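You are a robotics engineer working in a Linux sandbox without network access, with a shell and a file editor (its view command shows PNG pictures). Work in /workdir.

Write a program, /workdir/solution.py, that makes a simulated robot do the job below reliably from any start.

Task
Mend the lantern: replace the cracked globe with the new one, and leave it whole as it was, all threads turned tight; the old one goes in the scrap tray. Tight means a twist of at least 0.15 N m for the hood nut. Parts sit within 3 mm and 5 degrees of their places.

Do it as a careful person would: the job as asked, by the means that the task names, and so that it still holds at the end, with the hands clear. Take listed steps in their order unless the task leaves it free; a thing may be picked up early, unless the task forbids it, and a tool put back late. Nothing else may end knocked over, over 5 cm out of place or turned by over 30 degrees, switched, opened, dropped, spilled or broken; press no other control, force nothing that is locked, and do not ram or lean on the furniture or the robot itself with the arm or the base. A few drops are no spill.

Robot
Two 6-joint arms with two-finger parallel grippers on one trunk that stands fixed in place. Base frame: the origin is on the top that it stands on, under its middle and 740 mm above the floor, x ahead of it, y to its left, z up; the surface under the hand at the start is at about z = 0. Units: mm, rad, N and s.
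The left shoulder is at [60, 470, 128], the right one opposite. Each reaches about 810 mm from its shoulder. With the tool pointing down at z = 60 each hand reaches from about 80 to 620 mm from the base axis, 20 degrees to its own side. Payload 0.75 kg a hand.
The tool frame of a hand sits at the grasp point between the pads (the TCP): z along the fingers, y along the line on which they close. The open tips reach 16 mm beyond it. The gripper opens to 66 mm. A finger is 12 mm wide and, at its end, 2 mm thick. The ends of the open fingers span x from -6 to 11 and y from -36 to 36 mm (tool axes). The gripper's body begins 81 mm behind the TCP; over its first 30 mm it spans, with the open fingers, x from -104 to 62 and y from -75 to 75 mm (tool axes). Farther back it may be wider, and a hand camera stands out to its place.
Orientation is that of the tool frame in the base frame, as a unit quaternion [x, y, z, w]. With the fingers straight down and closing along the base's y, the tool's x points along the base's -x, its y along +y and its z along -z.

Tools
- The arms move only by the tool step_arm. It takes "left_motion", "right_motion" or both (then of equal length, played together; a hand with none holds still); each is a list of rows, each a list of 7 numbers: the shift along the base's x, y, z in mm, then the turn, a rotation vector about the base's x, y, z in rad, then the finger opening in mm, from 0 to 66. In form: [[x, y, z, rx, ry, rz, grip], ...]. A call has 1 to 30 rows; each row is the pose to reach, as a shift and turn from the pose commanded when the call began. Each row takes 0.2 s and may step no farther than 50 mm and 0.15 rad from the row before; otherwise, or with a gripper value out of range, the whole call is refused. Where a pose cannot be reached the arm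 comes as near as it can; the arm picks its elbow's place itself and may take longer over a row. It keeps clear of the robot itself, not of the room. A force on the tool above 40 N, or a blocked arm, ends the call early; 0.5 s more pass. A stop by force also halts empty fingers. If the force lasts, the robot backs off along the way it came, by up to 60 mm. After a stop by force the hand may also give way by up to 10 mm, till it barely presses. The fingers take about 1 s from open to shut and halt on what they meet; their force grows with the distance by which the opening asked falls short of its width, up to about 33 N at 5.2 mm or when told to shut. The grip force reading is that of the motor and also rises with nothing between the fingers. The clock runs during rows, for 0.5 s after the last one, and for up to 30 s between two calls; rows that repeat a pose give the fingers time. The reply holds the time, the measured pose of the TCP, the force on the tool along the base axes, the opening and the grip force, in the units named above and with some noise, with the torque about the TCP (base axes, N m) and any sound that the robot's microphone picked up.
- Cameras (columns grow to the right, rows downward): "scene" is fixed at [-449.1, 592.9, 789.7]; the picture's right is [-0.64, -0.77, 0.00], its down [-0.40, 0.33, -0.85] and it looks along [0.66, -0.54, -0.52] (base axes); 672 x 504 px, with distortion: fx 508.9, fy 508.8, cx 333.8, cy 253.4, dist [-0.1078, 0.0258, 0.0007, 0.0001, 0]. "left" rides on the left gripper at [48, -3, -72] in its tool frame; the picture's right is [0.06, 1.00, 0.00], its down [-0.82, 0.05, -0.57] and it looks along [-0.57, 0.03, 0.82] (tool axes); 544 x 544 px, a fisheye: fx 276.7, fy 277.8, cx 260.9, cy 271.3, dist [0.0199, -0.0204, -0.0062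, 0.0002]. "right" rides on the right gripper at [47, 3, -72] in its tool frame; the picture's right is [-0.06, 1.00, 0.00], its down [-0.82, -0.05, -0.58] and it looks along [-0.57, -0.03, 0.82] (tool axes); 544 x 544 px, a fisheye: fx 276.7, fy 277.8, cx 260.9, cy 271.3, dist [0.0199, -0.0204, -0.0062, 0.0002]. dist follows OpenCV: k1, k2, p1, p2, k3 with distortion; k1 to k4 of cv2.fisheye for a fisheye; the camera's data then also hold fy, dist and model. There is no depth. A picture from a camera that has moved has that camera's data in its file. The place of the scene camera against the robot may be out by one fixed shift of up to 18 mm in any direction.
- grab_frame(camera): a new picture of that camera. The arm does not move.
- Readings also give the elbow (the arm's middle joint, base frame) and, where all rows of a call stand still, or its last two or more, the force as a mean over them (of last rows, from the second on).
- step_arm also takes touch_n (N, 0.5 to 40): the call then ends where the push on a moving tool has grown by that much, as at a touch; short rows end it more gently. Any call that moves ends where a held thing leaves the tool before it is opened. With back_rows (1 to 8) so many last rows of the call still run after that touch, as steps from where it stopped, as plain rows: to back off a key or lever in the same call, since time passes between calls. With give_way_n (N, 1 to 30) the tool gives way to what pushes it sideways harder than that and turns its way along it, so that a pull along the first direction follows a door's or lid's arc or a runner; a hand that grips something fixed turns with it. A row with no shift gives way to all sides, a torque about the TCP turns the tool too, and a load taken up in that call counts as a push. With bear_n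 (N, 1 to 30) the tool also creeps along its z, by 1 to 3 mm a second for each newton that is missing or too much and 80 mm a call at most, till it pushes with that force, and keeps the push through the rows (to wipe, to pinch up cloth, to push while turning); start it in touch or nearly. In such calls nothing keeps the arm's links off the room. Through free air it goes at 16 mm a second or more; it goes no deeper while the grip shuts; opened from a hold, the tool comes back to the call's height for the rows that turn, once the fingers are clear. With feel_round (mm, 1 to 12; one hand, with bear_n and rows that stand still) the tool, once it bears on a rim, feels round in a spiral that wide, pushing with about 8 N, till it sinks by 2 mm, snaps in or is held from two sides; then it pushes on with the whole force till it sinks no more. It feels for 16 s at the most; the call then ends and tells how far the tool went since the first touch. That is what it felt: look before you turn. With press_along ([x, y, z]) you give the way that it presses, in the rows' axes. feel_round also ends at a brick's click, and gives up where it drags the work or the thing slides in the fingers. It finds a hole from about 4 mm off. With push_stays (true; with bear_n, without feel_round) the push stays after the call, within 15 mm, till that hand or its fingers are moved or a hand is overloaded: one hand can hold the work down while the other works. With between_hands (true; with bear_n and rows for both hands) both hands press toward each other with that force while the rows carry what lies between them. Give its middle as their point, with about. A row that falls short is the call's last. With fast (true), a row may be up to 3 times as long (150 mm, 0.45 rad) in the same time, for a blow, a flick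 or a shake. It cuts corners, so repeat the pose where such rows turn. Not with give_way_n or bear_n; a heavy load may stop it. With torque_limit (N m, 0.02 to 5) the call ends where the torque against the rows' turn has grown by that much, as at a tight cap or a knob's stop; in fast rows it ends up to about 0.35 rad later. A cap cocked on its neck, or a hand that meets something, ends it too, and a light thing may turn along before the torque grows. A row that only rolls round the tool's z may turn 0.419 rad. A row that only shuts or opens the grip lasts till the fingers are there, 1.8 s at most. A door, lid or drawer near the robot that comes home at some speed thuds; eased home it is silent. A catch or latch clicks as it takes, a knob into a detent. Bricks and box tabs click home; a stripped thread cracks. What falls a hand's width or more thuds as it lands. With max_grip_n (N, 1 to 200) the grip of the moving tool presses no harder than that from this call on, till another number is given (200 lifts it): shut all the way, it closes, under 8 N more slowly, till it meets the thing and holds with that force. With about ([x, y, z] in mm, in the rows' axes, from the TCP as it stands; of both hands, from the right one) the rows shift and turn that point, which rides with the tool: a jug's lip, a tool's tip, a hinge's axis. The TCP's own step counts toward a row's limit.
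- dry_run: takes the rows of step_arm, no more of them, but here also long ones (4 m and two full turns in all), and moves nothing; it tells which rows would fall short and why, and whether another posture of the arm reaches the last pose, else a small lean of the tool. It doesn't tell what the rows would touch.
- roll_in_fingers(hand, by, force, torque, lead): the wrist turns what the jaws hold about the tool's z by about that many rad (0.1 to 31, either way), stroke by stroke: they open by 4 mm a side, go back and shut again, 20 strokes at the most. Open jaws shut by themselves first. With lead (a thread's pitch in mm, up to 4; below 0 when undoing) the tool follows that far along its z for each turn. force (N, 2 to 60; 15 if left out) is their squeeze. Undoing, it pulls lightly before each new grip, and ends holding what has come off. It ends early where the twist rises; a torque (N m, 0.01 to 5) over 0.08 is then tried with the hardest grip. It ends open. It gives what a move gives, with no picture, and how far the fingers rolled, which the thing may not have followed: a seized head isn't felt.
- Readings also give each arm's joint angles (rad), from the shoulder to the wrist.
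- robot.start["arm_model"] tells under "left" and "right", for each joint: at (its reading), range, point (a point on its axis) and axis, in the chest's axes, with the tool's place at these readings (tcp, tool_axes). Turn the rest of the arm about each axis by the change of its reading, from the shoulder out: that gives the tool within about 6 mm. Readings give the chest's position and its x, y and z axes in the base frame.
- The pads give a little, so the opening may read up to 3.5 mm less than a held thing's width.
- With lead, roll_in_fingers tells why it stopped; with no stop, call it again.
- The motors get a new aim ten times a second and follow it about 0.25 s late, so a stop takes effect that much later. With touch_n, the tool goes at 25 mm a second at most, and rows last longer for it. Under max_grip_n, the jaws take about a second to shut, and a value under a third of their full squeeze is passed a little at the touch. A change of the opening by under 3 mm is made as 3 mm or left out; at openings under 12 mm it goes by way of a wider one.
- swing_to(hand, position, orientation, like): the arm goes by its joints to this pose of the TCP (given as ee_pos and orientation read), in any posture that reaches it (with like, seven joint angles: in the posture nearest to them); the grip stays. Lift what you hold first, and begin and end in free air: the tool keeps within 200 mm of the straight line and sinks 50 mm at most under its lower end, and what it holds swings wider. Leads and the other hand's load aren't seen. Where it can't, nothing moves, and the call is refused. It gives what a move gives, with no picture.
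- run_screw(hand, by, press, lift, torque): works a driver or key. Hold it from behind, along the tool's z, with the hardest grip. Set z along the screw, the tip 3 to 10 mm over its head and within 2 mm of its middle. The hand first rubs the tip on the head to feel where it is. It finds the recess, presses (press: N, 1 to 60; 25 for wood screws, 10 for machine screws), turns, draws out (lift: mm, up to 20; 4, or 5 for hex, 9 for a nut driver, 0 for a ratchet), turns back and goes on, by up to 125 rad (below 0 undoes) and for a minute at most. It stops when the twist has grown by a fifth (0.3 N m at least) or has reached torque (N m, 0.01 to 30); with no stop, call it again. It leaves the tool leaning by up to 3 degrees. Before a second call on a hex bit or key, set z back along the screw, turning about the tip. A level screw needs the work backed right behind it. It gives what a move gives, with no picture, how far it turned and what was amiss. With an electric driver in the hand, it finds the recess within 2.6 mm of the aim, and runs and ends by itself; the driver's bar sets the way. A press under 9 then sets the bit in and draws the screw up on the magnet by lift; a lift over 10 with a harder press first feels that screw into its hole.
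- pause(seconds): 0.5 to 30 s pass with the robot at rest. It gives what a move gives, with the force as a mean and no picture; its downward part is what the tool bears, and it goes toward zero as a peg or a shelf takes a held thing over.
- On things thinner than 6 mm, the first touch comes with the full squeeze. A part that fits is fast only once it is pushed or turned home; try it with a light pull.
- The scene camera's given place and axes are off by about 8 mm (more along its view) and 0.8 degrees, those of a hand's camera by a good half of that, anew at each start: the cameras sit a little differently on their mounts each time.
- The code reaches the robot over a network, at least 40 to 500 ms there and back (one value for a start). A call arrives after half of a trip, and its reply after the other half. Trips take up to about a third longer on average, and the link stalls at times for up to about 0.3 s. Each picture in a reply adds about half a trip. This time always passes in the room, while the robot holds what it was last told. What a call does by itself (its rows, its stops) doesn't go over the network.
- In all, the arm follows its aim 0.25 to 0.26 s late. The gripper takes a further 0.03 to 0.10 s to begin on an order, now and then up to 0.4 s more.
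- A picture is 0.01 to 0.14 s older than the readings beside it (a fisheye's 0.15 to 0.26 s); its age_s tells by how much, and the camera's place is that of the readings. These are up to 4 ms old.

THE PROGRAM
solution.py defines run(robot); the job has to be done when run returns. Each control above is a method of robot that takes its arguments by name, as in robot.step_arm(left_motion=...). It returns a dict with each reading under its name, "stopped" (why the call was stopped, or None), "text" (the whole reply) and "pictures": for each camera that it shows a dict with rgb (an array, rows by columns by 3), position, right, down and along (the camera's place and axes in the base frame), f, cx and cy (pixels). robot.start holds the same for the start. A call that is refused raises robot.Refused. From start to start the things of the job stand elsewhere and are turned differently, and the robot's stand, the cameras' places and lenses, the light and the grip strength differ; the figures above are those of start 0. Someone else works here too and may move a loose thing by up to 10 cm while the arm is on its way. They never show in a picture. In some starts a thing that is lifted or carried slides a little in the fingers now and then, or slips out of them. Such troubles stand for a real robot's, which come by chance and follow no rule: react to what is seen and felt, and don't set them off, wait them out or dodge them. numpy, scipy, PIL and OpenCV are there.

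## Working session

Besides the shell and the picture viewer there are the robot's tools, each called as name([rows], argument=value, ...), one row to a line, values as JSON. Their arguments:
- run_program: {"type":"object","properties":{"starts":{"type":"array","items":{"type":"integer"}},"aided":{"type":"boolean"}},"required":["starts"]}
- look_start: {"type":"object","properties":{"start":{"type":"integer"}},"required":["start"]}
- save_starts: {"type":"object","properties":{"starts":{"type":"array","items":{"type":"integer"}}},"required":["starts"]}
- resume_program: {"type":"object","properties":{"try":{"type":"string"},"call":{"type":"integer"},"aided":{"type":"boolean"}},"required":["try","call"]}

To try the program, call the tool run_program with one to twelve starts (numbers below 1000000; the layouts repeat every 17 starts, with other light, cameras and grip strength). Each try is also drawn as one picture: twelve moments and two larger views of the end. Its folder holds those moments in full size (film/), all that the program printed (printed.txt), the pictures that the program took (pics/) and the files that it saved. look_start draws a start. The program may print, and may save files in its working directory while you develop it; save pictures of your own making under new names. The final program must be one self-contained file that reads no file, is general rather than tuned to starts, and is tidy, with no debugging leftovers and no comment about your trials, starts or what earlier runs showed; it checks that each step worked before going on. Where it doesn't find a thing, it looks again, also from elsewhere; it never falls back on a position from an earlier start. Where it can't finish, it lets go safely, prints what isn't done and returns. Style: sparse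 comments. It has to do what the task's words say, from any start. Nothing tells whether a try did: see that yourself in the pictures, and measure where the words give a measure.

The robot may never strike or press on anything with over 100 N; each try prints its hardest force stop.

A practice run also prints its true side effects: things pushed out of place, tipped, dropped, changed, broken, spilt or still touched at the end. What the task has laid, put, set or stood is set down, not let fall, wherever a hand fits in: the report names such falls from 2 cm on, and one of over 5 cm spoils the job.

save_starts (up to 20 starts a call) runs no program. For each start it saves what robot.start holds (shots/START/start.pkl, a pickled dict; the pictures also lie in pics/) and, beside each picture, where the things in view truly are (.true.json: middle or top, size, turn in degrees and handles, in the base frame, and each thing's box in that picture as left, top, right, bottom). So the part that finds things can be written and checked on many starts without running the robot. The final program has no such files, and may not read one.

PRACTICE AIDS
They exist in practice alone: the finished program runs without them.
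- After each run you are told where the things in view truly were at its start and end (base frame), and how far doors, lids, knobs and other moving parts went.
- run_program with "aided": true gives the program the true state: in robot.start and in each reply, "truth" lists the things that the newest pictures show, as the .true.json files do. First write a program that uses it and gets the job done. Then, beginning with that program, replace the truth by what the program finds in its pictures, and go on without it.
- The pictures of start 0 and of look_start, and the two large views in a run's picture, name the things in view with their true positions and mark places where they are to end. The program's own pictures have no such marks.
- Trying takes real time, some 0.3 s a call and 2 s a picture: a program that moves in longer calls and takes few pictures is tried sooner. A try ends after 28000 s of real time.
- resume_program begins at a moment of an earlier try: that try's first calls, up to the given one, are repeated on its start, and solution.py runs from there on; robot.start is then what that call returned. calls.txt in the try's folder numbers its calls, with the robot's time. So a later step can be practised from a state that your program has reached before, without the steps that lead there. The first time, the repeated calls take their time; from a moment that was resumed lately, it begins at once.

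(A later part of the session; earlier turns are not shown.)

```bash
cd /workdir && cat src/c_job.py | head -420
```

```text
# ---------------------------------------------------------------- the job

@dataclass(eq=False)
class Part:
    """A loose part. Its top and grasp point lie above its foot; on the lantern, its foot rests at seat,
    or at catch if it is off centre. The hand may be tilted by most_tilt when it lays the part on the table."""
    name: str
    kind: Kind
    width: float
    opening: float
    force: float
    top: float
    grasp: float
    seat: float
    catch: float
    most_tilt: float = 62 * DEG
    best_tilt: float = 0.0

    def middle(self, place):
        return place.foot + place.axis * self.top / 2

    def facing(self, place, tool):
        """A globe's ends are alike, so its top is taken to be the end that faces the hand."""
        faces_away = place.axis @ tool @ [0.3, 0, 1] > 0
        return end_for_end(self.kind.pieces, place) if faces_away and not self.kind.hollow else place

    def pinch_point(self, place):
        """Where the fingers point at. They take it near their tips."""
        return place.foot + place.axis * (self.grasp - PINCH) if stands(place) else self.middle(place)


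NUT_PART = Part("nut", NUT_KIND, 23.4, 46, 20, 20, 20, THREAD_TOP, ROD_TOP, 55 * DEG)
HOOD_PART = Part("hood", HOOD_KIND, 35, 58, 18, 32, 33, HOOD_SEAT, 208)
OLD_GLOBE = Part("cracked globe", OLD_KIND, 57.5, 66, 12, 70, 52, GLOBE_SEAT, 132.5)
NEW_GLOBE = Part("new globe", NEW_KIND, 57.5, 66, 12, 70, 52, GLOBE_SEAT, 132.5, best_tilt=16 * DEG)
NEW_STACK = (NEW_GLOBE, HOOD_PART, NUT_PART)

TABLE_MIDDLE = np.array([250.0, 0, 0])
CELL = 8.0
PLAN = np.stack(np.meshgrid(np.arange(-320, 800, CELL), np.arange(-840, 840, CELL), [0.0], indexing="ij"), -1)[:, :, 0]
HAND = np.array([*product(np.linspace(-104, 62, 7), np.linspace(-75, 75, 7), (-81, -130, -180)),
                 *product((-10, 10), (-45, -30, 30, 45), (0, -40))])
LOOKOUTS = [(280, 15), (280, 45), (280, 72), (400, 72), (400, 50), (400, 25), (280, 105), (280, 145), (280, -25)]
AIMS = [(-0.6, 0), (-1.2, 2), (-1.2, -2), (-3, 0), (1.3, 1.5), (1.3, -1.5), (-1, 4), (-1, -4), (3, 0)]
FULL_ROLL, SCREW_HEIGHT, SCREW_REACH, SCREW_OPENING = 2.95, 243.0, 472.0, 56.0
UNDO_STROKES, FREE_STROKES, TWIST = 8, 7, 0.25
MOST_STEPS, MOST_REPEATS = 60, 5


def value_at(plan, points):
    return ndimage.map_coordinates(plan, np.moveaxis((points - PLAN[0, 0])[..., :2], -1, 0) / CELL, order=1)


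def crowding_of(skyline, point, tool):
    """How many points of the hand would run into something at that pose."""
    points = point + HAND @ tool.T
    return (value_at(skyline, points) > points[:, 2]).sum()


def sits_home(part, place):
    return place.foot[2] < (part.seat + part.catch) / 2 and place.axis[2] > 0.995


class Job:
    def __init__(self, robot):
        self.robot, self.arms = robot, [Arm(robot, side) for side in ("right", "left")]
        self.fitter = self.tray = None
        self.fitted, self.places, self.lost = [OLD_GLOBE, HOOD_PART, NUT_PART], {}, {}
        self.threaded, self.scrapped, self.tight = True, False, False
        self.idle_torques, self.home, self.turned = [], None, 0.0
        self.free = np.zeros(PLAN.shape[:2], bool)

    # ---- looking

    def look(self, arm):
        view = arm.look()
        if arm.part:
            view.hide(arm.part.kind.pieces, arm.load)
        return view

    def lookouts(self, arm):
        """Pictures from a few places high over the arm's side of the table."""
        for distance, heading in LOOKOUTS:
            self.take_turn(arm)
            arm.travel(arm.station(distance, heading * DEG, 350))
            yield self.look(arm)

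    def views_round(self, arm, place, offsets=((-20, 0), (-90, 110), (-90, -110), (70, 110), (70, -110))):
        """Pictures from high over a place, at these offsets (out, across) from it."""
        for out, across in offsets:
            point = place + arm.basis(place) @ [out, across * np.sign(arm.shoulder[1]), SAFE_HEIGHT]
            distance = apart(point, arm.shoulder)
            point = point + arm.out(point) * (np.clip(distance, 200, 520) - distance)
            if norm(point[:2]) > 150:
                self.take_turn(arm)
                arm.travel(point)
                yield self.look(arm)

    def note_free(self, view):
        self.free |= (view.plan(green(view.image), 0, PLAN)[0] > 0.5) & (apart(PLAN, view.eye) < 450)

    def lantern_kind(self):
        for part, kind in ((HOOD_PART, HOODED_KIND), (OLD_GLOBE, SOOTY_KIND), (NEW_GLOBE, GLAZED_KIND)):
            if part in self.fitted:
                return kind
        return BARE_KIND

    def sight_lantern(self, view, within=130):
        arm, kind = view.arm, self.lantern_kind()
        near = arm.lantern if within < 200 else TABLE_MIDDLE
        fit = view.find(kind, near, within)
        if not fit or fit.shares[0] < 0.3:
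            guess = (fit.foot + 200 * fit.axis) * FLAT if fit else near
            fit = view.fit(kind.pieces, Place(guess, UP), (4, 0.7, 0.05), (12, 6, 4, 2))
            fit = fit if convinces(fit, kind) else None
        if fit:
            arm.take_bearing(view, fit)
            if arm is self.fitter and kind is HOODED_KIND and view.tcp[2] > 260 and apart(view.tcp, fit.foot) < 100:
                self.note_stance(view.feet(fit))
        return fit

    def note_stance(self, feet):
        """Keeps how the lantern stood when it was first seen from near, and how far it has turned since."""
        if abs(feet) > 5:
            self.home = self.home or (self.fitter.lantern, feet)
            self.turned = np.angle(feet / self.home[1]) / 3

    def has_strayed(self):
        return self.home and (apart(self.fitter.lantern, self.home[0]) > 25 or abs(self.turned) > 18 * DEG)

    def seek_lantern(self, arm):
        views = chain(self.views_round(arm, arm.lantern, ((-120, 100), (-120, -100))), self.lookouts(arm))
        if not any(self.sight_lantern(view, 450) for view in views):
            raise Trouble("the lantern is not in sight")

    def survey(self, count=3):
        """Finds the lantern, the new globe, the tray and the free table, with more pictures if need be."""
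        globes, trays, lantern = [], [], None
        for arm in self.arms:
            views = list(islice(self.lookouts(arm), count))
            arm.mount = fit_mount(arm.lens, arm.mount, views[:3])
            for view in views:
                view.update()
                if self.sight_lantern(view, 450):
                    lantern = arm.lantern
            for view in views:
                view.update()
                self.note_free(view)
                globes.append(view.find(NEW_KIND, TABLE_MIDDLE, 480))
                trays.append(view.find_tray(TABLE_MIDDLE, 480))
            self.park(arm)
        globe = best_of(filter(None, globes))
        score, self.tray = max(trays, key=lambda tray: tray[0])
        if lantern is None or not globe or score < 0.45:
            if count < 6:
                return self.survey(6)
            raise Trouble("the lantern, the new globe or the scrap tray is not in sight")
        self.places[NEW_GLOBE] = globe.foot * FLAT
        for arm in self.arms:
            if not arm.lantern.any():
                arm.lantern = lantern
        self.fitter = min(self.arms, key=lambda arm: apart(arm.shoulder, lantern))

    def face_lantern(self, arm, offset, tilt, within=1.0):
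        """Brings the hand to an offset (out, across, up) from the lantern, as that is seen from there."""
        arm.doubt[4:, 4:] += 4 * np.eye(2)
        for _ in range(6):
            before = np.r_[arm.lantern[:2], arm.rise / 2, arm.slack[:2] * 60]
            point = arm.lantern + arm.basis(arm.lantern) @ offset
            if norm(point - arm.goal[0]) > 25:
                arm.travel(point + 15 * UP, tilt)
            arm.settle(point, arm.tilt_for(point + 15 * UP, tilt), within=0.7 * within)
            view = self.look(arm)
            if not self.sight_lantern(view):
                self.seek_lantern(arm)
            elif norm(np.r_[arm.lantern[:2], arm.rise / 2, arm.slack[:2] * 60] - before) < within:
                return view
        raise Trouble("the lantern does not stay in place")

    def approach_lantern(self, arm):
        """Looks at the lantern from a safe height before the hand comes near."""
        self.take_turn(arm)
        if apart(arm.goal[0], arm.lantern) > 10:
            self.face_lantern(arm, (-70, 0, 292), 0, 5)

    def check_hold(self, arm, most_aside=np.inf):
        """Measures how the held part sits in the fingers, where it may have slid down, and returns the picture.
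        A fit that has it farther aside than most_aside has caught on something else."""
        view, part, load = arm.look(), arm.part, arm.load
        fits = [view.follow(part.kind, Place(load.foot - slid * UP, load.axis)) for slid in (0, 8, 16)]
        fits = [fit for fit in fits if apart(part.middle(fit), part.middle(load)) < most_aside]
        if fit := best_of(fit for fit in fits if fit.shares.max() > 0.45):
            arm.hold = Place((fit.foot - view.tcp) @ view.tool, fit.axis @ view.tool)
        view.hide(part.kind.pieces, arm.load)
        return view

    def locate(self, arm, part, place):
        """Finds a part again at its place. If it has gone from there, it is lost."""
        view = self.look(arm)
        if stands(place) and place.foot[2] < 25:
            fit = view.find(part.kind, place.foot * FLAT, 130)
        else:
            fit = view.follow(part.kind, place)
        if not fit or fit.shares.max() < 0.35 or apart(fit.foot, place.foot) > 30:
            self.lose(part, (fit or place).foot)
            raise Trouble(f"the {part.name} is no longer where it was")
        return fit

    def lose(self, part, point):
        self.fitted = [other for other in self.fitted if other is not part]
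        self.places.pop(part, None)
        self.lost[part] = point * FLAT

    def locate_tray(self, arm):
        for view in self.views_round(arm, self.tray, ((-40, 150), (-40, -150), (-130, 150), (-130, -150), (50, 150))):
            score, middle = view.find_tray(self.tray, 140)
            if score > 0.55:
                self.tray = middle
                return
        raise Trouble("the scrap tray is not in sight")

    # ---- planning

    def park(self, arm):
        arm.travel(arm.station(250, 8 * DEG, 360))

    def take_turn(self, arm):
        for other in self.arms:
            if other is not arm and other.goal[0][2] < 355:
                self.park(other)

    def holder(self, part):
        return next((arm for arm in self.arms if arm.part is part), None)

    def open_table(self):
        """The cells that were seen to be free, or hold only things that are known."""
        known = [(self.tray, 105), (self.fitter.lantern, 100)] + [(place, 55) for place in self.places.values()]
        cells = np.any([self.free] + [apart(PLAN, place) < size for place, size in known], 0)
        return ndimage.binary_closing(cells, iterations=2)

    def skyline(self):
        """How high things reach over each cell. Whatever unknown thing stands ahead of the robot counts as tall."""
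        unknown = ~self.open_table() & (PLAN[..., 0] > 100)
        for place, size in [(arm.shoulder, 210) for arm in self.arms] + [(place, 60) for place in self.lost.values()]:
            unknown &= apart(PLAN, place) > size
        things = [(self.fitter.lantern, 62, 90), (self.fitter.lantern, 48, ROD_TOP)]
        things += [(place, extent(part.kind.pieces)[0] + 6, part.top) for part, place in self.places.items()]
        heights = [(apart(PLAN, place) < size) * height for place, size, height in things]
        return np.max([unknown * SAFE_HEIGHT, *heights], 0)

    def clear_height(self, arm, point):
        """How high the empty hand has to pass on its way to that point."""
        way = np.array([goal[0] for goal in arm.path(arm.goal, (point, 0, 0, 0))])
        return min(SAFE_HEIGHT, self.skyline()[(apart(PLAN[:, :, None], way) < 200).any(-1)].max() + 130)

    def leeway(self, points, from_lantern=160, from_parts=105):
        """How much room is left over round a hand that goes down to the table at these points."""
        gaps = [(self.tray, 145), (self.fitter.lantern, from_lantern), (0 * UP, 160)]
        gaps += [(place, from_parts) for place in self.places.values()]
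        room = value_at(CELL * ndimage.distance_transform_edt(self.open_table()), points) - 120
        return np.min([room, points[..., 0]] + [apart(points, place) - gap for place, gap in gaps], 0)

    def best_spot(self, leeway, arms, reach, pull=0.02):
        """The spot with enough leeway, in reach of these arms, that is nearest to the lantern."""
        for arm in arms:
            leeway = np.min([leeway, apart(PLAN, arm.shoulder) - 210, reach - apart(PLAN, arm.shoulder)], 0)
        score = np.minimum(leeway, 10) - pull * apart(PLAN, self.fitter.lantern)
        return PLAN[np.unravel_index(score.argmax(), score.shape)]

    def room_for(self, *arms):
        return self.best_spot(self.leeway(PLAN), arms, 470 if len(arms) == 1 else 590)

    def way_for(self, part, feet, lantern):
        """The arm and the tilt that best serve a part at these places and, if asked, on the lantern; or None."""
        ways = []
        for arm in self.arms:
            points = [foot + UP * (part.grasp + up) for foot in feet for up in (0, 50)]
            high = [arm.lantern + UP * (ROD_TOP + 26 + part.grasp)] * lantern
            for tilt in np.arange(0, 52, 2) * DEG:
                room = min([arm.clearance(point, tilt) for point in points] + [70])
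                if room > 42 and all(arm.reaches(point, tilt) for point in points + high):
                    spans, bends = np.transpose([arm.posture(point, tilt) for point in points + high])
                    strain = 0.3 * max(0, spans.max() - 540) + 100 * max(0, 0.2 - bends.min())
                    ways.append((room - strain - 30 * abs(tilt - part.best_tilt), arm, tilt))
        return max(ways, key=lambda way: way[0])[1:] if ways else None

    # ---- moving parts

    def take(self, part, feet, lantern=False):
        """Gets a part into a hand that can bring it to these places and, if asked, onto the lantern. Where no hand
        can, the part is only brought to a spot from which it can be done, and no arm is returned."""
        if arm := self.holder(part):
            return arm
        fitted = part in self.fitted
        start, fetch = ([], self.lift_off) if fitted else ([self.places[part]], self.pick_up)
        if way := self.way_for(part, start + feet, lantern or fitted):
            if lantern and way[0] is not self.fitter:
                self.approach_lantern(way[0])
            fetch(part, *way)
            return way[0]
        for spot in (self.room_for(self.fitter), self.room_for(*self.arms)):
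            way = self.way_for(part, start + [spot], fitted)
            if way and self.way_for(part, feet + [spot], lantern):
                fetch(part, *way)
                return self.set_down(way[0], spot)
        raise Trouble(f"no arm can move the {part.name}")

    def lift_off(self, part, arm, tilt):
        """Takes the uppermost part off the lantern."""
        arm.open(part.opening)
        self.approach_lantern(arm)
        above = part.seat + part.top + 26
        if apart(arm.goal[0], arm.lantern) > 10:
            arm.move(arm.lantern + UP * max(above + 15, 268), tilt)
        self.face_lantern(arm, (0, 0, above), tilt)
        arm.sink_to(part.seat + part.grasp)
        arm.grasp(part, Place(arm.lantern + UP * part.seat, UP))
        self.fitted.remove(part)
        arm.draw(arm.carrying(arm.lantern + UP * (ROD_TOP + 16))[0][2])
        if part is NUT_PART and self.lantern_hangs(self.check_hold(arm)):
            arm.draw(part.seat + part.grasp)
            arm.open(part.opening)
            self.fitted.append(part)
            self.threaded = True
            raise Trouble("the nut is still on its thread")

    def lantern_hangs(self, view):
        low, high = (view.fit(HOODED_LANTERN, Place(view.arm.lantern + UP * z, UP), (4, 2, 2), (8, 4, 2))
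                     for z in (0, 24))
        return convinces(high, HOODED_KIND) and high.foot[2] > 14 and high.count > low.count

    def pick_up(self, part, arm, tilt):
        self.take_turn(arm)
        arm.open(part.opening)
        arm.travel(self.places[part] + UP * (part.top + 100), tilt)
        self.seize(arm, part, self.locate(arm, part, Place(self.places[part], UP)), tilt)

    def seize(self, arm, part, place, *angles):
        """Closes in on a part by sight, grasps it and lifts it a little."""
        sideways = arm.tool_frame(place.foot, *angles)[:, 0]
        shift = -10 * max(0, sideways[2]) * unit(sideways * FLAT)
        for _ in range(5):
            point = part.pinch_point(place)
            above = point + shift + arm.up * (PINCH + part.top - part.grasp + 24 + 10 * (not stands(place)))
            arm.move(above + 15 * arm.up, *angles)
            arm.settle(above, *arm.goal[1:])
            place = self.locate(arm, part, place)
            if norm((part.pinch_point(place) - point) * [1, 1, 0.4]) < 1.5:
                arm.sink_to(part.pinch_point(place)[2] + PINCH)
                arm.grasp(part, place)
                self.places.pop(part, None)
                arm.plumb(arm.goal[0][2] + 40)
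                self.check_hold(arm)
                return
        raise Trouble(f"the {part.name} cannot be picked up")

    def set_down(self, arm, foot):
        """Stands the held part at foot, by touch."""
        part, start = arm.part, arm.goal[0]
        straight_off = apart(start, arm.lantern) < 30 and apart(start, foot) < 230
        arm.travel(*arm.carrying(foot + 40 * UP), over=start[2] if straight_off else SAFE_HEIGHT)
        self.check_hold(arm)
        arm.settle(*arm.carrying(foot + 16 * UP), within=1.5)
        if not arm.touch_down(foot[2]):
            raise Trouble(f"the {part.name} does not come to rest")
        self.places[part] = arm.load.foot * FLAT
        self.let_go(arm, foot[2] + part.top + 60)

    def let_go(self, arm, height):
        arm.plumb(arm.goal[0][2] + 4)
        arm.open(arm.part.opening)
        arm.draw(height)

    def put_on(self, arm, part):
        """Lowers the held part over the rod, and tries again a little aside wherever it catches."""
        clear = ROD_TOP + 14
        for aim in AIMS:
            point, tilt = arm.carrying(arm.lantern + UP * clear)
            for across in (70, -70) if part is HOOD_PART else (0,):
                self.face_lantern(arm, (0, across, point[2]), tilt, 3)
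            self.check_hold(arm)
            offset = arm.basis(arm.lantern) @ [*aim, 0]
            point, tilt = arm.carrying(arm.lantern + offset + UP * clear)
            arm.move(point + 15 * UP, tilt)
            arm.settle(point, tilt, within=1)
            start = part.catch + 10
            arm.draw(arm.carrying(arm.lantern + UP * start)[0][2])
            for _ in range(2):
                view = self.check_hold(arm, 3)
                if part is not HOOD_PART:
                    self.sight_lantern(view)
                point, tilt = arm.carrying(arm.lantern + offset + UP * start)
                if apart(point, arm.pose[0]) < 0.7:
                    break
                arm.settle(point, tilt, lead=3)
            rests = arm.touch_down(part.seat)
            self.check_hold(arm, 6)
            if rests and arm.load.foot[2] < (part.seat + part.catch) / 2:
                self.let_go(arm, 275)
                if part is not NUT_PART and not self.is_seated(arm, part):
                    self.lose(part, arm.lantern)
                    raise Trouble(f"the {part.name} does not sit in its place")
                self.fitted.append(part)
                return
            arm.draw(arm.carrying(arm.lantern + UP * clear)[0][2])
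        raise Trouble(f"the {part.name} does not go on")

    def is_seated(self, arm, part):
        fit = self.look(arm).fit(part.kind.pieces, Place(arm.lantern + UP * part.seat, UP), (3, 3, 3), (10, 6, 4, 2))
        return fit.shares.max() > 0.35 and sits_home(part, fit)

    # ---- parts that have fallen or were moved

    def retrieve(self, part):
        near = self.lost[part]
        if arm := self.holder(part):
            return self.lay_down(arm)
        by_lantern = apart(near, self.fitter.lantern) < 150
```

```bash
cd /workdir && sed -n 420,780p src/c_job.py
```

```text
        by_lantern = apart(near, self.fitter.lantern) < 150
        if by_lantern and (self.feel_nut() if part is NUT_PART else self.take_perched(part)):
            del self.lost[part]
            return
        arms, tried = sorted(self.arms, key=lambda arm: apart(arm.shoulder, near)), []
        for view in chain(self.views_round(arms[0], near), *map(self.lookouts, arms)):
            place = self.sight_fallen(view, part, view.eye, 400)
            if place and all(apart(part.middle(place), spot) > 15 for spot in tried):
                tried.append(part.middle(place) * FLAT)
                if self.inspect(part, tried[-1], view):
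                    return
        raise Trouble(f"the {part.name} is not in sight or not within reach")

    def feel_nut(self):
        """Whether the nut has fallen back onto the rod."""
        arm = self.over_nut()
        if there := abs(arm.shut(10) - NUT_PART.width) < 5:
            self.fitted.append(NUT_PART)
        arm.open(SCREW_OPENING)
        arm.plumb(275)
        return there

    def take_perched(self, part):
        """Whether a part has fallen onto the lantern. It is taken off unless it sits in its place."""
        arm, tilt = self.way_for(part, [], True) or (self.fitter, 0)
        arm.open(part.opening)
        view = next(self.views_round(arm, arm.lantern, ((-30, 0), (-150, 0))))
        fit = best_of(view.follow(part.kind, Place(arm.lantern + UP * z, UP)) for z in (part.seat, part.catch, ROD_TOP))
        if not (convinces(fit, part.kind) and stands(fit) and fit.foot[2] > part.seat - 10):
            return False
        if sits_home(part, fit):
            self.fitted.append(part)
        else:
            self.seize(arm, part, fit, tilt)
            arm.draw(arm.carrying(arm.lantern + UP * (ROD_TOP + 16))[0][2])
        return True

    def sight_fallen(self, view, part, near, within):
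        self.note_free(view)
        view.hide(self.lantern_kind().pieces + TUBE, Place(view.arm.lantern, UP))
        for other, foot in self.places.items():
            view.hide(other.kind.pieces, Place(foot, UP))
        return view.find_fallen(part.kind, near, within, None if part is NEW_GLOBE else self.tray)

    def inspect(self, part, spot, view):
        """Whether a closer look finds a lost part at a spot. It is picked up unless it stands well."""
        arm, place = min(self.arms, key=lambda arm: apart(arm.shoulder, spot)), Place(spot, UP)
        for _ in range(4):
            near_lantern = apart(spot, arm.lantern) < 170
            grip = self.grip_for(arm, part, place, view, 2 if near_lantern else 10)
            if not grip and near_lantern:
                leeway = np.minimum(self.leeway(PLAN, -99, 165), apart(PLAN, spot) - 180)
                self.carry_lantern(self.best_spot(leeway, [self.fitter], SCREW_REACH, 0.2) - self.fitter.lantern)
                grip = self.grip_for(arm, part, place, view, 10)
            if not grip:
                return False
            arm.slant_in(part.pinch_point(place), grip, self.clear_height(arm, spot), part.top + 65)
            view, expected = self.look(arm), place
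            if not (place := self.sight_fallen(view, part, spot, 45)):
                return False
            self.lost[part] = spot = part.middle(place) * FLAT
            self.scrapped |= part is OLD_GLOBE and stands(place) and apart(spot, self.tray) < 40
            if stands(place) and (self.is_handy(part, spot) or part is OLD_GLOBE and self.scrapped):
                self.places[part] = self.lost.pop(part)
                return True
            place = part.facing(place, view.tool)
            if place.axis @ part.facing(expected, view.tool).axis > 0.98:
                break
        self.seize(arm, part, place, *grip)
        return True

    def is_handy(self, part, spot):
        """Whether a part that stands at this spot can be picked up in the usual way."""
        way = self.way_for(part, [spot], True) or self.way_for(part, [spot], False)
        if not way or apart(spot, self.tray) < 110 or norm(spot) < 150 or spot[0] < -20:
            return False
        return not crowding_of(self.skyline(), spot + UP * part.grasp, way[0].tool_frame(spot, way[1]))

    def grip_for(self, arm, part, place, view, most_crowding):
        """The tilt, roll and lean with which a fallen part is best taken, so as to be stood up; or None.
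        A nut that lies against something may be taken by its ends."""
        self.take_turn(arm)
        arm.slant_out()
        arm.open(part.opening)
        view.hide(part.kind.pieces, place)
        point, skyline, covered, grips = part.pinch_point(place), self.skyline(), 1 - green(view.image), []
        for pitch, yaw in product(np.arange(-40, 51, 10) * DEG, np.linspace(-FULL_ROLL, FULL_ROLL, 31)):
            tool = turn(UP * yaw) @ arm.tool_frame(point, pitch)
            tilt, roll, lean = arm.angles_of(point, tool)
            axis = part.facing(place, tool).axis @ tool
            by_ends = part is NUT_PART and abs(axis[1]) > 0.94
            square = by_ends or abs(axis[1]) <= 0.2
            if not square or not arm.reaches(point, tilt) or arm.clearance(point, tilt, lean) < 42:
                continue
            if (crowding := crowding_of(skyline, point + PINCH * UP, tool)) <= most_crowding:
                tips = point * FLAT + np.outer([-1, -0.8, 0.8, 1], tool[:, 1]) * (part.opening / 2 + 4)
                left_over = max(0, upright_tilt(axis) - part.most_tilt, -3 * (upright_tilt(axis) + 30 * DEG)) / DEG
                in_the_way = 10 * crowding + 150 * view.plan(covered, 0, tips[None])[0].mean()
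                askew = 75 + 50 * norm(axis[::2]) if by_ends else left_over + 50 * abs(axis[1])
                grips.append((in_the_way + askew + 25 * abs(pitch) + 2 * abs(roll), tilt, roll, lean))
        over = self.clear_height(arm, point)
        return next((grip for _, *grip in sorted(grips) if arm.can_slant_in(point, grip, over)), None)

    def lay_down(self, arm):
        """Puts the held part down in the clear, as upright as the wrist allows, and lets it tip onto its foot."""
        part, needed = arm.part, upright_tilt(arm.hold.axis) * (abs(arm.hold.axis[1]) < 0.7)
        tilt, roll = max(needed, -30 * DEG), 0.0
        if needed > 5 * DEG:
            tilt, roll = -min(needed, part.most_tilt), np.copysign(FULL_ROLL, arm.goal[2])
        wrists = PLAN + 150 * unit((PLAN - arm.shoulder) * FLAT) * np.sin(-tilt)
        spot = self.best_spot(np.minimum(self.leeway(PLAN), self.leeway(wrists)), [arm], 470 + 150 * tilt)
        arm.travel(spot + UP * (part.top + 50), tilt, roll)
        self.check_hold(arm)
        foot, axis = arm.load
        height = rest_height(part.kind.pieces, axis)
        arm.settle(arm.goal[0] + UP * (height + 18 - foot[2]), tilt, roll, within=2)
        if not arm.touch_down(height):
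            raise Trouble(f"the {part.name} does not come to rest")
        self.let_go(arm, 130)
        self.lose(part, spot)

    # ---- the nut's thread

    def carry_lantern(self, way, yaw=0.0):
        """Moves and turns the lantern by its nut or, if that is off, by what shows of its rod."""
        arm = self.fitter
        width, height = NUT_PART.width if NUT_PART in self.fitted else ROD_WIDTH, NUT_SEAT + 17
        if HOOD_PART not in self.fitted:
            width, height = TUBE_WIDTH, HOOD_SEAT + 26
        arm.open(NUT_PART.opening)
        self.approach_lantern(arm)
        tilt = max(arm.tilt_for(arm.lantern + shift + 270 * UP, 0) for shift in (0, way))
        arm.move(arm.lantern + UP * 275, tilt)
        self.face_lantern(arm, (0, 0, height), tilt)
        if abs(arm.shut(30) - width) > 5:
            raise Trouble("the lantern is not between the fingers")
        point, start, tool = arm.goal[0], arm.pose[0], arm.tool_frame(*arm.goal)
        poses = [(point + 20 * UP + way * f, turn(UP * yaw * f) @ tool)
                 for f in np.linspace(0, 1, int(max(norm(way) / 4, abs(yaw) / 0.05)) + 2)]
        try:
            arm.plumb(point[2] + 20, 3)
            arm.follow([(pose[0], *arm.angles_of(*pose)) for pose in poses])
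            arm.plumb(point[2], 2)
        finally:
            for each in self.arms:
                each.lantern = each.lantern + (arm.pose[0] - start) * FLAT
        arm.open(NUT_PART.opening)
        arm.plumb(275)
        if not self.sight_lantern(self.look(arm)):
            raise Trouble("the lantern is not where it was put")

    def bring_in_reach(self, margin=0):
        """Carries the lantern, if need be, just so near that the wrist can stand straight over it."""
        arm = self.fitter
        if apart(arm.lantern, arm.shoulder) > SCREW_REACH + margin:
            self.carry_lantern(arm.out(arm.lantern) * (SCREW_REACH - 15 - apart(arm.lantern, arm.shoulder)))

    def over_nut(self):
        arm = self.fitter
        arm.open(SCREW_OPENING)
        self.approach_lantern(arm)
        if apart(arm.goal[0], arm.lantern) > 10:
            arm.move(arm.lantern + UP * 275)
        self.face_lantern(arm, (0, 0, SCREW_HEIGHT), 0)
        return arm

    def grip_nut(self, arm, roll, force, press):
        """Rolls the open hand back, shuts it on the nut and bears down, which keeps the lantern from turning along."""
        arm.roll(roll)
        if not self.sight_lantern(self.look(arm)) or apart(arm.lantern, arm.pose[0]) > 12:
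            raise Trouble("the lantern has moved from under the hand")
        point = arm.lantern + UP * SCREW_HEIGHT
        for _ in range(3):
            if norm((point - arm.pose[0]) * [1, 1, 0.6]) < 1.5:
                break
            arm.nudge(point)
        if abs(arm.shut(force) - NUT_PART.width) > 5:
            self.lose(NUT_PART, arm.lantern)
            raise Trouble("the nut is not between the fingers")
        arm.plumb(arm.pose[0][2] - press)

    def free_nut(self, arm):
        arm.plumb(arm.pose[0][2] - 1)
        arm.open(SCREW_OPENING)
        arm.plumb(SCREW_HEIGHT)

    def unscrew(self):
        self.approach_lantern(self.fitter)
        self.bring_in_reach()
        arm = self.over_nut()
        self.grip_nut(arm, 0.4, 40, 10)
        arm.roll(-0.4, 0.1)
        self.free_nut(arm)
        for _ in range(UNDO_STROKES):
            self.grip_nut(arm, 2.75, 20, 5)
            arm.roll(-2.75)
            self.free_nut(arm)
        arm.roll(0)
        self.threaded, self.idle_torques = False, []

    def screw_on(self):
        arm = self.over_nut()
        self.threaded = True
        while len(self.idle_torques) < FREE_STROKES:
            self.grip_nut(arm, -2.6, 15, 5)
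            try:
                arm.roll(2.6, 0.4 if self.idle_torques else 0.2)
            finally:
                self.idle_torques.append(arm.torque)
            self.free_nut(arm)
        for _ in range(6):
            self.grip_nut(arm, -1.5, 40, 7)
            tight = self.tighten(arm, np.median(self.idle_torques))
            self.free_nut(arm)
            if tight:
                break
        arm.roll(0)
        arm.plumb(275)
        self.tight = tight and not self.nut_stands_proud(self.look(arm))
        if not self.tight:
            self.unscrew()
            self.take(NUT_PART, [], True)
            raise Trouble("the nut did not come down tight on the hood")

    def nut_stands_proud(self, view):
        if not (lantern := self.sight_lantern(view)):
            raise Trouble("the lantern is not in sight")
        limit = Place(lantern.foot + lantern.axis * (NUT_SEAT + THREAD_TOP) / 2, lantern.axis)
        fit = view.fit(NUT_CROWN, limit, (1, 6, 0.5), (10, 6, 4, 2))
        return fit.shares[0] > 0.25 and fit.foot[2] > limit.foot[2]

    def tighten(self, arm, idle):
        """One stroke in short steps. Returns whether the twist rose far enough above that of the nut running free."""
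        while arm.torque - idle < 0.09:
            if arm.goal[2] > 1.5:
                return False
            arm.roll(arm.goal[2] + 0.2)
        arm.plumb(arm.goal[0][2] - 4)
        twists = [0.0]
        for _ in range(8):
            arm.roll(arm.goal[2] + 0.06)
            twists.append(arm.torque - idle)
            if min(twists[-2:]) > TWIST:
                return True
        return sorted(twists)[-3] > 0.8 * TWIST

    # ---- the steps

    def lay_aside(self, part):
        if arm := self.take(part, [self.room_for(self.fitter)]):
            self.set_down(arm, self.room_for(arm))

    def spot_in_tray(self, arm):
        return self.tray - 8 * arm.out(self.tray) + 4 * UP

    def scrap_old_globe(self):
        arm = self.take(OLD_GLOBE, [self.spot_in_tray(self.fitter)])
        if not arm:
            return
        self.locate_tray(arm)
        spot = self.spot_in_tray(arm)
        arm.travel(*arm.carrying(spot + 50 * UP))
        if self.look(arm).share(grey, spot, 38) < 0.7:
            raise Trouble("the scrap tray is not under the cracked globe")
        self.set_down(arm, spot)
        view = self.look(arm)
        self.scrapped = view.share(sooty, spot + 66 * UP, 26) > 0.35 or view.find(OLD_KIND, spot, 30) is not None
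        if not self.scrapped:
            self.lose(OLD_GLOBE, spot)
            raise Trouble("the cracked globe is not seen in the tray")

    def fit(self, part):
        if part is NUT_PART and not self.holder(part):
            self.bring_in_reach(25)
        if arm := self.take(part, [], True):
            self.put_on(arm, part)

    def carry_back(self):
        self.carry_lantern(self.home[0] - self.fitter.lantern, -self.turned)
        if self.has_strayed():
            raise Trouble("the lantern does not stand as it stood")

    def next_step(self):
        if not self.fitter:
            return self.survey
        for part in self.lost:
            return partial(self.retrieve, part)
        if NEW_GLOBE not in self.fitted:
            if self.threaded:
                return self.unscrew
            for part in (NUT_PART, HOOD_PART):
                if part not in self.places:
                    return partial(self.lay_aside, part)
            if not self.scrapped:
                return self.scrap_old_globe
        for part in NEW_STACK:
            if part not in self.fitted:
                return partial(self.fit, part)
        if not self.tight:
            return self.screw_on
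        return self.carry_back if self.has_strayed() else None

    def back_off(self, arm):
        """Opens a hand that carries nothing, and brings the arm up out of the way."""
        if arm.lost_part:
            self.lose(arm.part, arm.load.foot)
            arm.part = None
        if not arm.part:
            arm.open(np.clip(arm.gap + 20, NUT_PART.opening, 66))
        if self.fitter and apart(arm.goal[0], arm.lantern) < 60:
            arm.draw(max(arm.goal[0][2], ROD_TOP + 16 + (arm.part.grasp if arm.part else 20)))
        self.park(arm)

    def recover(self, repeats):
        """Clears the hands after a setback. If it keeps coming back, a held part is put down and taken anew."""
        for arm in self.arms * 2:
            with suppress(Trouble, self.robot.Refused):
                self.back_off(arm)
            if arm.part and repeats % 2 == 0:
                self.lose(arm.part, arm.load.foot)

    def mend(self):
        setbacks = Counter()
        for _ in range(MOST_STEPS):
            if not (step := self.next_step()) or MOST_REPEATS in setbacks.values():
                break
            try:
                step()
            except Exception as trouble:
                print(f"Setback: {trouble}.")
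                setbacks[str(trouble)] += 1
                self.recover(setbacks[str(trouble)])
        for arm in self.arms * 2:
            with suppress(Trouble, self.robot.Refused):
                if arm.part:
                    self.lay_down(arm)
                self.back_off(arm)

    def not_done(self):
        steps = [("the cracked globe is not in the scrap tray", self.scrapped),
                 *((f"the {part.name} is not on the lantern", part in self.fitted) for part in NEW_STACK),
                 ("the nut is not tightened", self.tight),
                 ("the lantern is not back in its place", not self.has_strayed())]
        return [text for text, done in steps if not done]


def run(robot):
    job = Job(robot)
    job.mend()
    left = job.not_done()
    print("Not done: " + "; ".join(left) + "." if left else "The lantern is mended.")
```

run_program(starts=[160,161,162,163,164,165,166,167,168,169,170,171])

```text
start 160: the program ran to its end; ended at 822 s after 506 calls; force stops 0; side effects: none; picture: runs/081_start160/film.png
truly, at the start (base frame, mm): canister lantern middle [163.0, -158.0, 118.0], turned -119.0 degrees; new globe middle [203.0, -362.0, 35.0], turned 167.0 degrees; lantern hood middle [151.0, -151.0, 206.0], turned -119.0 degrees; hood nut middle [151.0, -151.0, 232.0], turned -119.0 degrees; cracked globe middle [151.0, -151.0, 159.0], turned -119.0 degrees; scrap tray top [167.0, 92.0, 4.0], turned -56.0 degrees; leaflet middle [419.0, -326.0, 133.0], turned -81.0 degrees
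truly, at the end (base frame, mm): canister lantern middle [175.0, -142.0, 118.0], turned -127.0 degrees; new globe middle [164.0, -133.0, 159.0], turned -172.0 degrees; lantern hood middle [164.0, -134.0, 206.0], turned -135.0 degrees; hood nut middle [164.0, -134.0, 232.0], turned -97.0 degrees; cracked globe middle [168.0, 85.0, 39.0], turned -106.0 degrees; scrap tray top [167.0, 92.0, 4.0], turned -56.0 degrees; leaflet middle [419.0, -326.0, 133.0], turned -81.0 degrees
The lantern is mended.
sim 822 real 1180 calls 506 views 72

start 161: the program ran to its end; ended at 1052 s after 516 calls; force stops 0; side effects: none; picture: runs/081_start161/film.png
truly, at the start (base frame, mm): canister lantern middle [183.0, -183.0, 118.0], turned -142.0 degrees; new globe middle [154.0, -340.0, 35.0], turned -6.0 degrees; lantern hood middle [174.0, -172.0, 206.0], turned -142.0 degrees; hood nut middle [174.0, -172.0, 232.0], turned -142.0 degrees; cracked globe middle [174.0, -172.0, 159.0], turned -142.0 degrees; scrap tray top [188.0, 28.0, 4.0], turned -85.0 degrees; leaflet middle [523.0, -407.0, 133.0], turned -96.0 degrees
truly, at the end (base frame, mm): canister lantern middle [188.0, -179.0, 118.0], turned -145.0 degrees; new globe middle [179.0, -168.0, 159.0], turned 4.0 degrees; lantern hood middle [179.0, -168.0, 206.0], turned -138.0 degrees; hood nut middle [180.0, -167.0, 232.0], turned -128.0 degrees; cracked globe middle [185.0, 25.0, 39.0], turned -132.0 degrees; scrap tray top [188.0, 28.0, 4.0], turned -85.0 degrees; leaflet middle [523.0, -407.0, 133.0], turned -96.0 degrees
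The lantern is mended.
sim 1051 real 1398 calls 516 views 71

start 162: the program ran to its end; ended at 942 s after 525 calls; force stops 0; side effects: none; picture: runs/081_start162/film.png
truly, at the start (base frame, mm): canister lantern middle [167.0, -98.0, 118.0], turned -115.0 degrees; new globe middle [314.0, -153.0, 35.0], turned 97.0 degrees; lantern hood middle [154.0, -92.0, 206.0], turned -115.0 degrees; hood nut middle [154.0, -92.0, 232.0], turned -115.0 degrees; cracked globe middle [154.0, -92.0, 159.0], turned -115.0 degrees; scrap tray top [282.0, 87.0, 4.0], turned -90.0 degrees; leaflet middle [519.0, -393.0, 133.0], turned -88.0 degrees
truly, at the end (base frame, mm): canister lantern middle [171.0, -94.0, 118.0], turned -122.0 degrees; new globe middle [159.0, -87.0, 159.0], turned 110.0 degrees; lantern hood middle [158.0, -87.0, 206.0], turned -126.0 degrees; hood nut middle [159.0, -87.0, 232.0], turned -98.0 degrees; cracked globe middle [277.0, 86.0, 39.0], turned -118.0 degrees; scrap tray top [282.0, 87.0, 4.0], turned -90.0 degrees; leaflet middle [519.0, -393.0, 133.0], turned -88.0 degrees
The lantern is mended.
sim 942 real 1289 calls 525 views 81

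start 163: the program ran to its end; ended at 843 s after 516 calls; force stops 0; side effects: none; picture: runs/081_start163/film.png
truly, at the start (base frame, mm): canister lantern middle [225.0, -18.0, 118.0], turned -40.0 degrees; new globe middle [101.0, -208.0, 35.0], turned 32.0 degrees; lantern hood middle [216.0, -29.0, 206.0], turned -40.0 degrees; hood nut middle [216.0, -29.0, 232.0], turned -40.0 degrees; cracked globe middle [216.0, -29.0, 159.0], turned -40.0 degrees; scrap tray top [296.0, 207.0, 4.0], turned -70.0 degrees; leaflet middle [449.0, -378.0, 133.0], turned -89.0 degrees; scrap tray middle [296.0, 207.0, 14.0], turned -70.0 degrees
truly, at the end (base frame, mm): canister lantern middle [224.0, -18.0, 118.0], turned -39.0 degrees; new globe middle [215.0, -29.0, 159.0], turned 19.0 degrees; lantern hood middle [215.0, -29.0, 206.0], turned -39.0 degrees; hood nut middle [215.0, -28.0, 232.0], turned -15.0 degrees; cracked globe middle [290.0, 208.0, 39.0], turned -14.0 degrees; scrap tray top [296.0, 207.0, 4.0], turned -70.0 degrees; leaflet middle [449.0, -378.0, 133.0], turned -89.0 degrees; scrap tray middle [296.0, 207.0, 14.0], turned -70.0 degrees
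The lantern is mended.
sim 843 real 1216 calls 516 views 73

start 164: the program ran to its end; ended at 773 s after 492 calls; force stops 0; side effects: none; picture: runs/081_start164/film.png
truly, at the start (base frame, mm): canister lantern middle [227.0, -193.0, 118.0], turned -13.0 degrees; new globe middle [393.0, -391.0, 35.0], turned 31.0 degrees; lantern hood middle [224.0, -206.0, 206.0], turned -13.0 degrees; hood nut middle [224.0, -206.0, 232.0], turned -13.0 degrees; cracked globe middle [224.0, -206.0, 159.0], turned -13.0 degrees; scrap tray top [158.0, 69.0, 4.0], turned -14.0 degrees; leaflet middle [519.0, -138.0, 133.0], turned -49.0 degrees
truly, at the end (base frame, mm): canister lantern middle [233.0, -189.0, 118.0], turned -13.0 degrees; new globe middle [230.0, -203.0, 159.0], turned 61.0 degrees; lantern hood middle [229.0, -203.0, 206.0], turned -16.0 degrees; hood nut middle [229.0, -203.0, 232.0], turned 10.0 degrees; cracked globe middle [157.0, 62.0, 39.0], turned 12.0 degrees; scrap tray top [158.0, 69.0, 4.0], turned -14.0 degrees
Setback: the new globe is no longer where it was.
The lantern is mended.
sim 772 real 1148 calls 492 views 75

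start 165: the program ran to its end; ended at 930 s after 515 calls; force stops 0; side effects: none; picture: runs/081_start165/film.png
truly, at the start (base frame, mm): canister lantern middle [260.0, -66.0, 118.0], turned -137.0 degrees; new globe middle [308.0, -259.0, 35.0], turned -139.0 degrees; lantern hood middle [251.0, -55.0, 206.0], turned -137.0 degrees; hood nut middle [251.0, -55.0, 232.0], turned -137.0 degrees; cracked globe middle [251.0, -55.0, 159.0], turned -137.0 degrees; scrap tray top [255.0, 149.0, 4.0], turned -95.0 degrees; leaflet middle [498.0, -394.0, 133.0], turned -89.0 degrees
truly, at the end (base frame, mm): canister lantern middle [271.0, -59.0, 118.0], turned -142.0 degrees; new globe middle [262.0, -48.0, 159.0], turned -124.0 degrees; lantern hood middle [262.0, -47.0, 206.0], turned -140.0 degrees; hood nut middle [262.0, -48.0, 232.0], turned -116.0 degrees; cracked globe middle [247.0, 149.0, 39.0], turned -122.0 degrees; scrap tray top [255.0, 149.0, 4.0], turned -95.0 degrees; leaflet middle [498.0, -394.0, 133.0], turned -89.0 degrees
The lantern is mended.
sim 930 real 1281 calls 515 views 76

start 166: the program ran to its end; ended at 889 s after 550 calls; force stops 0; side effects: none; picture: runs/081_start166/film.png
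truly, at the start (base frame, mm): canister lantern middle [185.0, -61.0, 118.0], turned -134.0 degrees; new globe middle [146.0, -309.0, 35.0], turned -135.0 degrees; lantern hood middle [174.0, -51.0, 206.0], turned -134.0 degrees; hood nut middle [174.0, -51.0, 232.0], turned -134.0 degrees; cracked globe middle [174.0, -51.0, 159.0], turned -134.0 degrees; scrap tray top [184.0, 169.0, 4.0], turned -124.0 degrees; leaflet middle [431.0, -435.0, 133.0], turned -101.0 degrees
truly, at the end (base frame, mm): canister lantern middle [188.0, -59.0, 118.0], turned -142.0 degrees; new globe middle [180.0, -49.0, 159.0], turned -130.0 degrees; lantern hood middle [180.0, -49.0, 206.0], turned -141.0 degrees; hood nut middle [179.0, -48.0, 232.0], turned -113.0 degrees; cracked globe middle [188.0, 180.0, 39.0], turned -123.0 degrees; scrap tray top [184.0, 169.0, 4.0], turned -124.0 degrees; leaflet middle [431.0, -435.0, 133.0], turned -101.0 degrees
The lantern is mended.
sim 889 real 1259 calls 550 views 90

start 167: the program ran to its end; ended at 1022 s after 595 calls; force stops 0; side effects: none; picture: runs/081_start167/film.png
truly, at the start (base frame, mm): canister lantern middle [229.0, -32.0, 118.0], turned -163.0 degrees; new globe middle [35.0, -173.0, 35.0], turned -24.0 degrees; lantern hood middle [225.0, -18.0, 206.0], turned -163.0 degrees; hood nut middle [225.0, -18.0, 232.0], turned -163.0 degrees; cracked globe middle [225.0, -18.0, 159.0], turned -163.0 degrees; scrap tray top [263.0, 187.0, 4.0], turned -53.0 degrees; leaflet middle [410.0, -389.0, 133.0], turned -91.0 degrees; scrap tray middle [263.0, 187.0, 14.0], turned -53.0 degrees
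truly, at the end (base frame, mm): canister lantern middle [234.0, -33.0, 118.0], turned -160.0 degrees; new globe middle [228.0, -21.0, 159.0], turned -56.0 degrees; lantern hood middle [228.0, -21.0, 206.0], turned -160.0 degrees; hood nut middle [229.0, -20.0, 232.0], turned -124.0 degrees; cracked globe middle [264.0, 187.0, 39.0], turned -142.0 degrees; scrap tray top [263.0, 187.0, 4.0], turned -53.0 degrees; leaflet middle [410.0, -389.0, 133.0], turned -91.0 degrees; scrap tray middle [263.0, 187.0, 14.0], turned -53.0 degrees
Setback: the new globe is no longer where it was.
The lantern is mended.
sim 1022 real 1374 calls 595 views 84

start 168: the program ran to its end; ended at 1058 s after 581 calls; force stops 0; side effects: none; picture: runs/081_start168/film.png
truly, at the start (base frame, mm): canister lantern middle [281.0, -140.0, 118.0], turned -87.0 degrees; new globe middle [203.0, -285.0, 35.0], turned -75.0 degrees; lantern hood middle [267.0, -140.0, 206.0], turned -87.0 degrees; hood nut middle [267.0, -140.0, 232.0], turned -87.0 degrees; cracked globe middle [267.0, -140.0, 159.0], turned -87.0 degrees; scrap tray top [277.0, 100.0, 4.0], turned -69.0 degrees; leaflet middle [451.0, -486.0, 133.0], turned -85.0 degrees
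truly, at the end (base frame, mm): canister lantern middle [277.0, -149.0, 118.0], turned -88.0 degrees; new globe middle [263.0, -151.0, 159.0], turned -77.0 degrees; lantern hood middle [263.0, -151.0, 206.0], turned -89.0 degrees; hood nut middle [263.0, -150.0, 232.0], turned -80.0 degrees; cracked globe middle [277.0, 98.0, 39.0], turned -69.0 degrees; scrap tray top [277.0, 100.0, 4.0], turned -69.0 degrees; leaflet middle [451.0, -486.0, 133.0], turned -85.0 degrees
The lantern is mended.
sim 1058 real 1439 calls 581 views 90

start 169: the program ran to its end; ended at 944 s after 603 calls; force stops 0; side effects: none; picture: runs/081_start169/film.png
truly, at the start (base frame, mm): canister lantern middle [242.0, -62.0, 118.0], turned -80.0 degrees; new globe middle [101.0, -285.0, 35.0], turned 8.0 degrees; lantern hood middle [228.0, -64.0, 206.0], turned -80.0 degrees; hood nut middle [228.0, -64.0, 232.0], turned -80.0 degrees; cracked globe middle [228.0, -64.0, 159.0], turned -80.0 degrees; scrap tray top [115.0, 149.0, 4.0], turned -50.0 degrees; leaflet middle [592.0, -211.0, 133.0], turned -32.0 degrees
truly, at the end (base frame, mm): canister lantern middle [240.0, -76.0, 118.0], turned -82.0 degrees; new globe middle [225.0, -79.0, 159.0], turned -21.0 degrees; lantern hood middle [226.0, -79.0, 206.0], turned -85.0 degrees; hood nut middle [226.0, -78.0, 232.0], turned -67.0 degrees; cracked globe middle [113.0, 146.0, 39.0], turned -47.0 degrees; scrap tray top [115.0, 149.0, 4.0], turned -50.0 degrees
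The lantern is mended.
sim 944 real 1352 calls 603 views 90

start 170: the program ran to its end; ended at 1014 s after 490 calls; force stops 0; side effects: none; picture: runs/081_start170/film.png
truly, at the start (base frame, mm): canister lantern middle [178.0, -130.0, 118.0], turned -40.0 degrees; new globe middle [166.0, -319.0, 35.0], turned 104.0 degrees; lantern hood middle [169.0, -141.0, 206.0], turned -40.0 degrees; hood nut middle [169.0, -141.0, 232.0], turned -40.0 degrees; cracked globe middle [169.0, -141.0, 159.0], turned -40.0 degrees; scrap tray top [235.0, 155.0, 4.0], turned -110.0 degrees; leaflet middle [445.0, -377.0, 133.0], turned -79.0 degrees
truly, at the end (base frame, mm): canister lantern middle [176.0, -137.0, 118.0], turned -42.0 degrees; new globe middle [166.0, -148.0, 159.0], turned 117.0 degrees; lantern hood middle [166.0, -148.0, 206.0], turned -40.0 degrees; hood nut middle [167.0, -148.0, 232.0], turned -9.0 degrees; cracked globe middle [230.0, 152.0, 39.0], turned -31.0 degrees; scrap tray top [235.0, 155.0, 4.0], turned -110.0 degrees; leaflet middle [445.0, -377.0, 133.0], turned -79.0 degrees
The lantern is mended.
sim 1014 real 1345 calls 490 views 70

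start 171: the program ran to its end; ended at 1134 s after 592 calls; force stops 0; side effects: none; picture: runs/081_start171/film.png
truly, at the start (base frame, mm): canister lantern middle [266.0, -38.0, 118.0], turned -66.0 degrees; new globe middle [60.0, -262.0, 35.0], turned -72.0 degrees; lantern hood middle [253.0, -44.0, 206.0], turned -66.0 degrees; hood nut middle [253.0, -44.0, 232.0], turned -66.0 degrees; cracked globe middle [253.0, -44.0, 159.0], turned -66.0 degrees; scrap tray top [206.0, 161.0, 4.0], turned -93.0 degrees; leaflet middle [419.0, -385.0, 133.0], turned -82.0 degrees
truly, at the end (base frame, mm): canister lantern middle [266.0, -44.0, 118.0], turned -67.0 degrees; new globe middle [253.0, -49.0, 159.0], turned -101.0 degrees; lantern hood middle [253.0, -50.0, 206.0], turned -66.0 degrees; hood nut middle [253.0, -49.0, 232.0], turned -47.0 degrees; cracked globe middle [203.0, 157.0, 39.0], turned -49.0 degrees; scrap tray top [206.0, 161.0, 4.0], turned -93.0 degrees; leaflet middle [419.0, -385.0, 133.0], turned -82.0 degrees
The lantern is mended.
sim 1134 real 1506 calls 592 views 89
```

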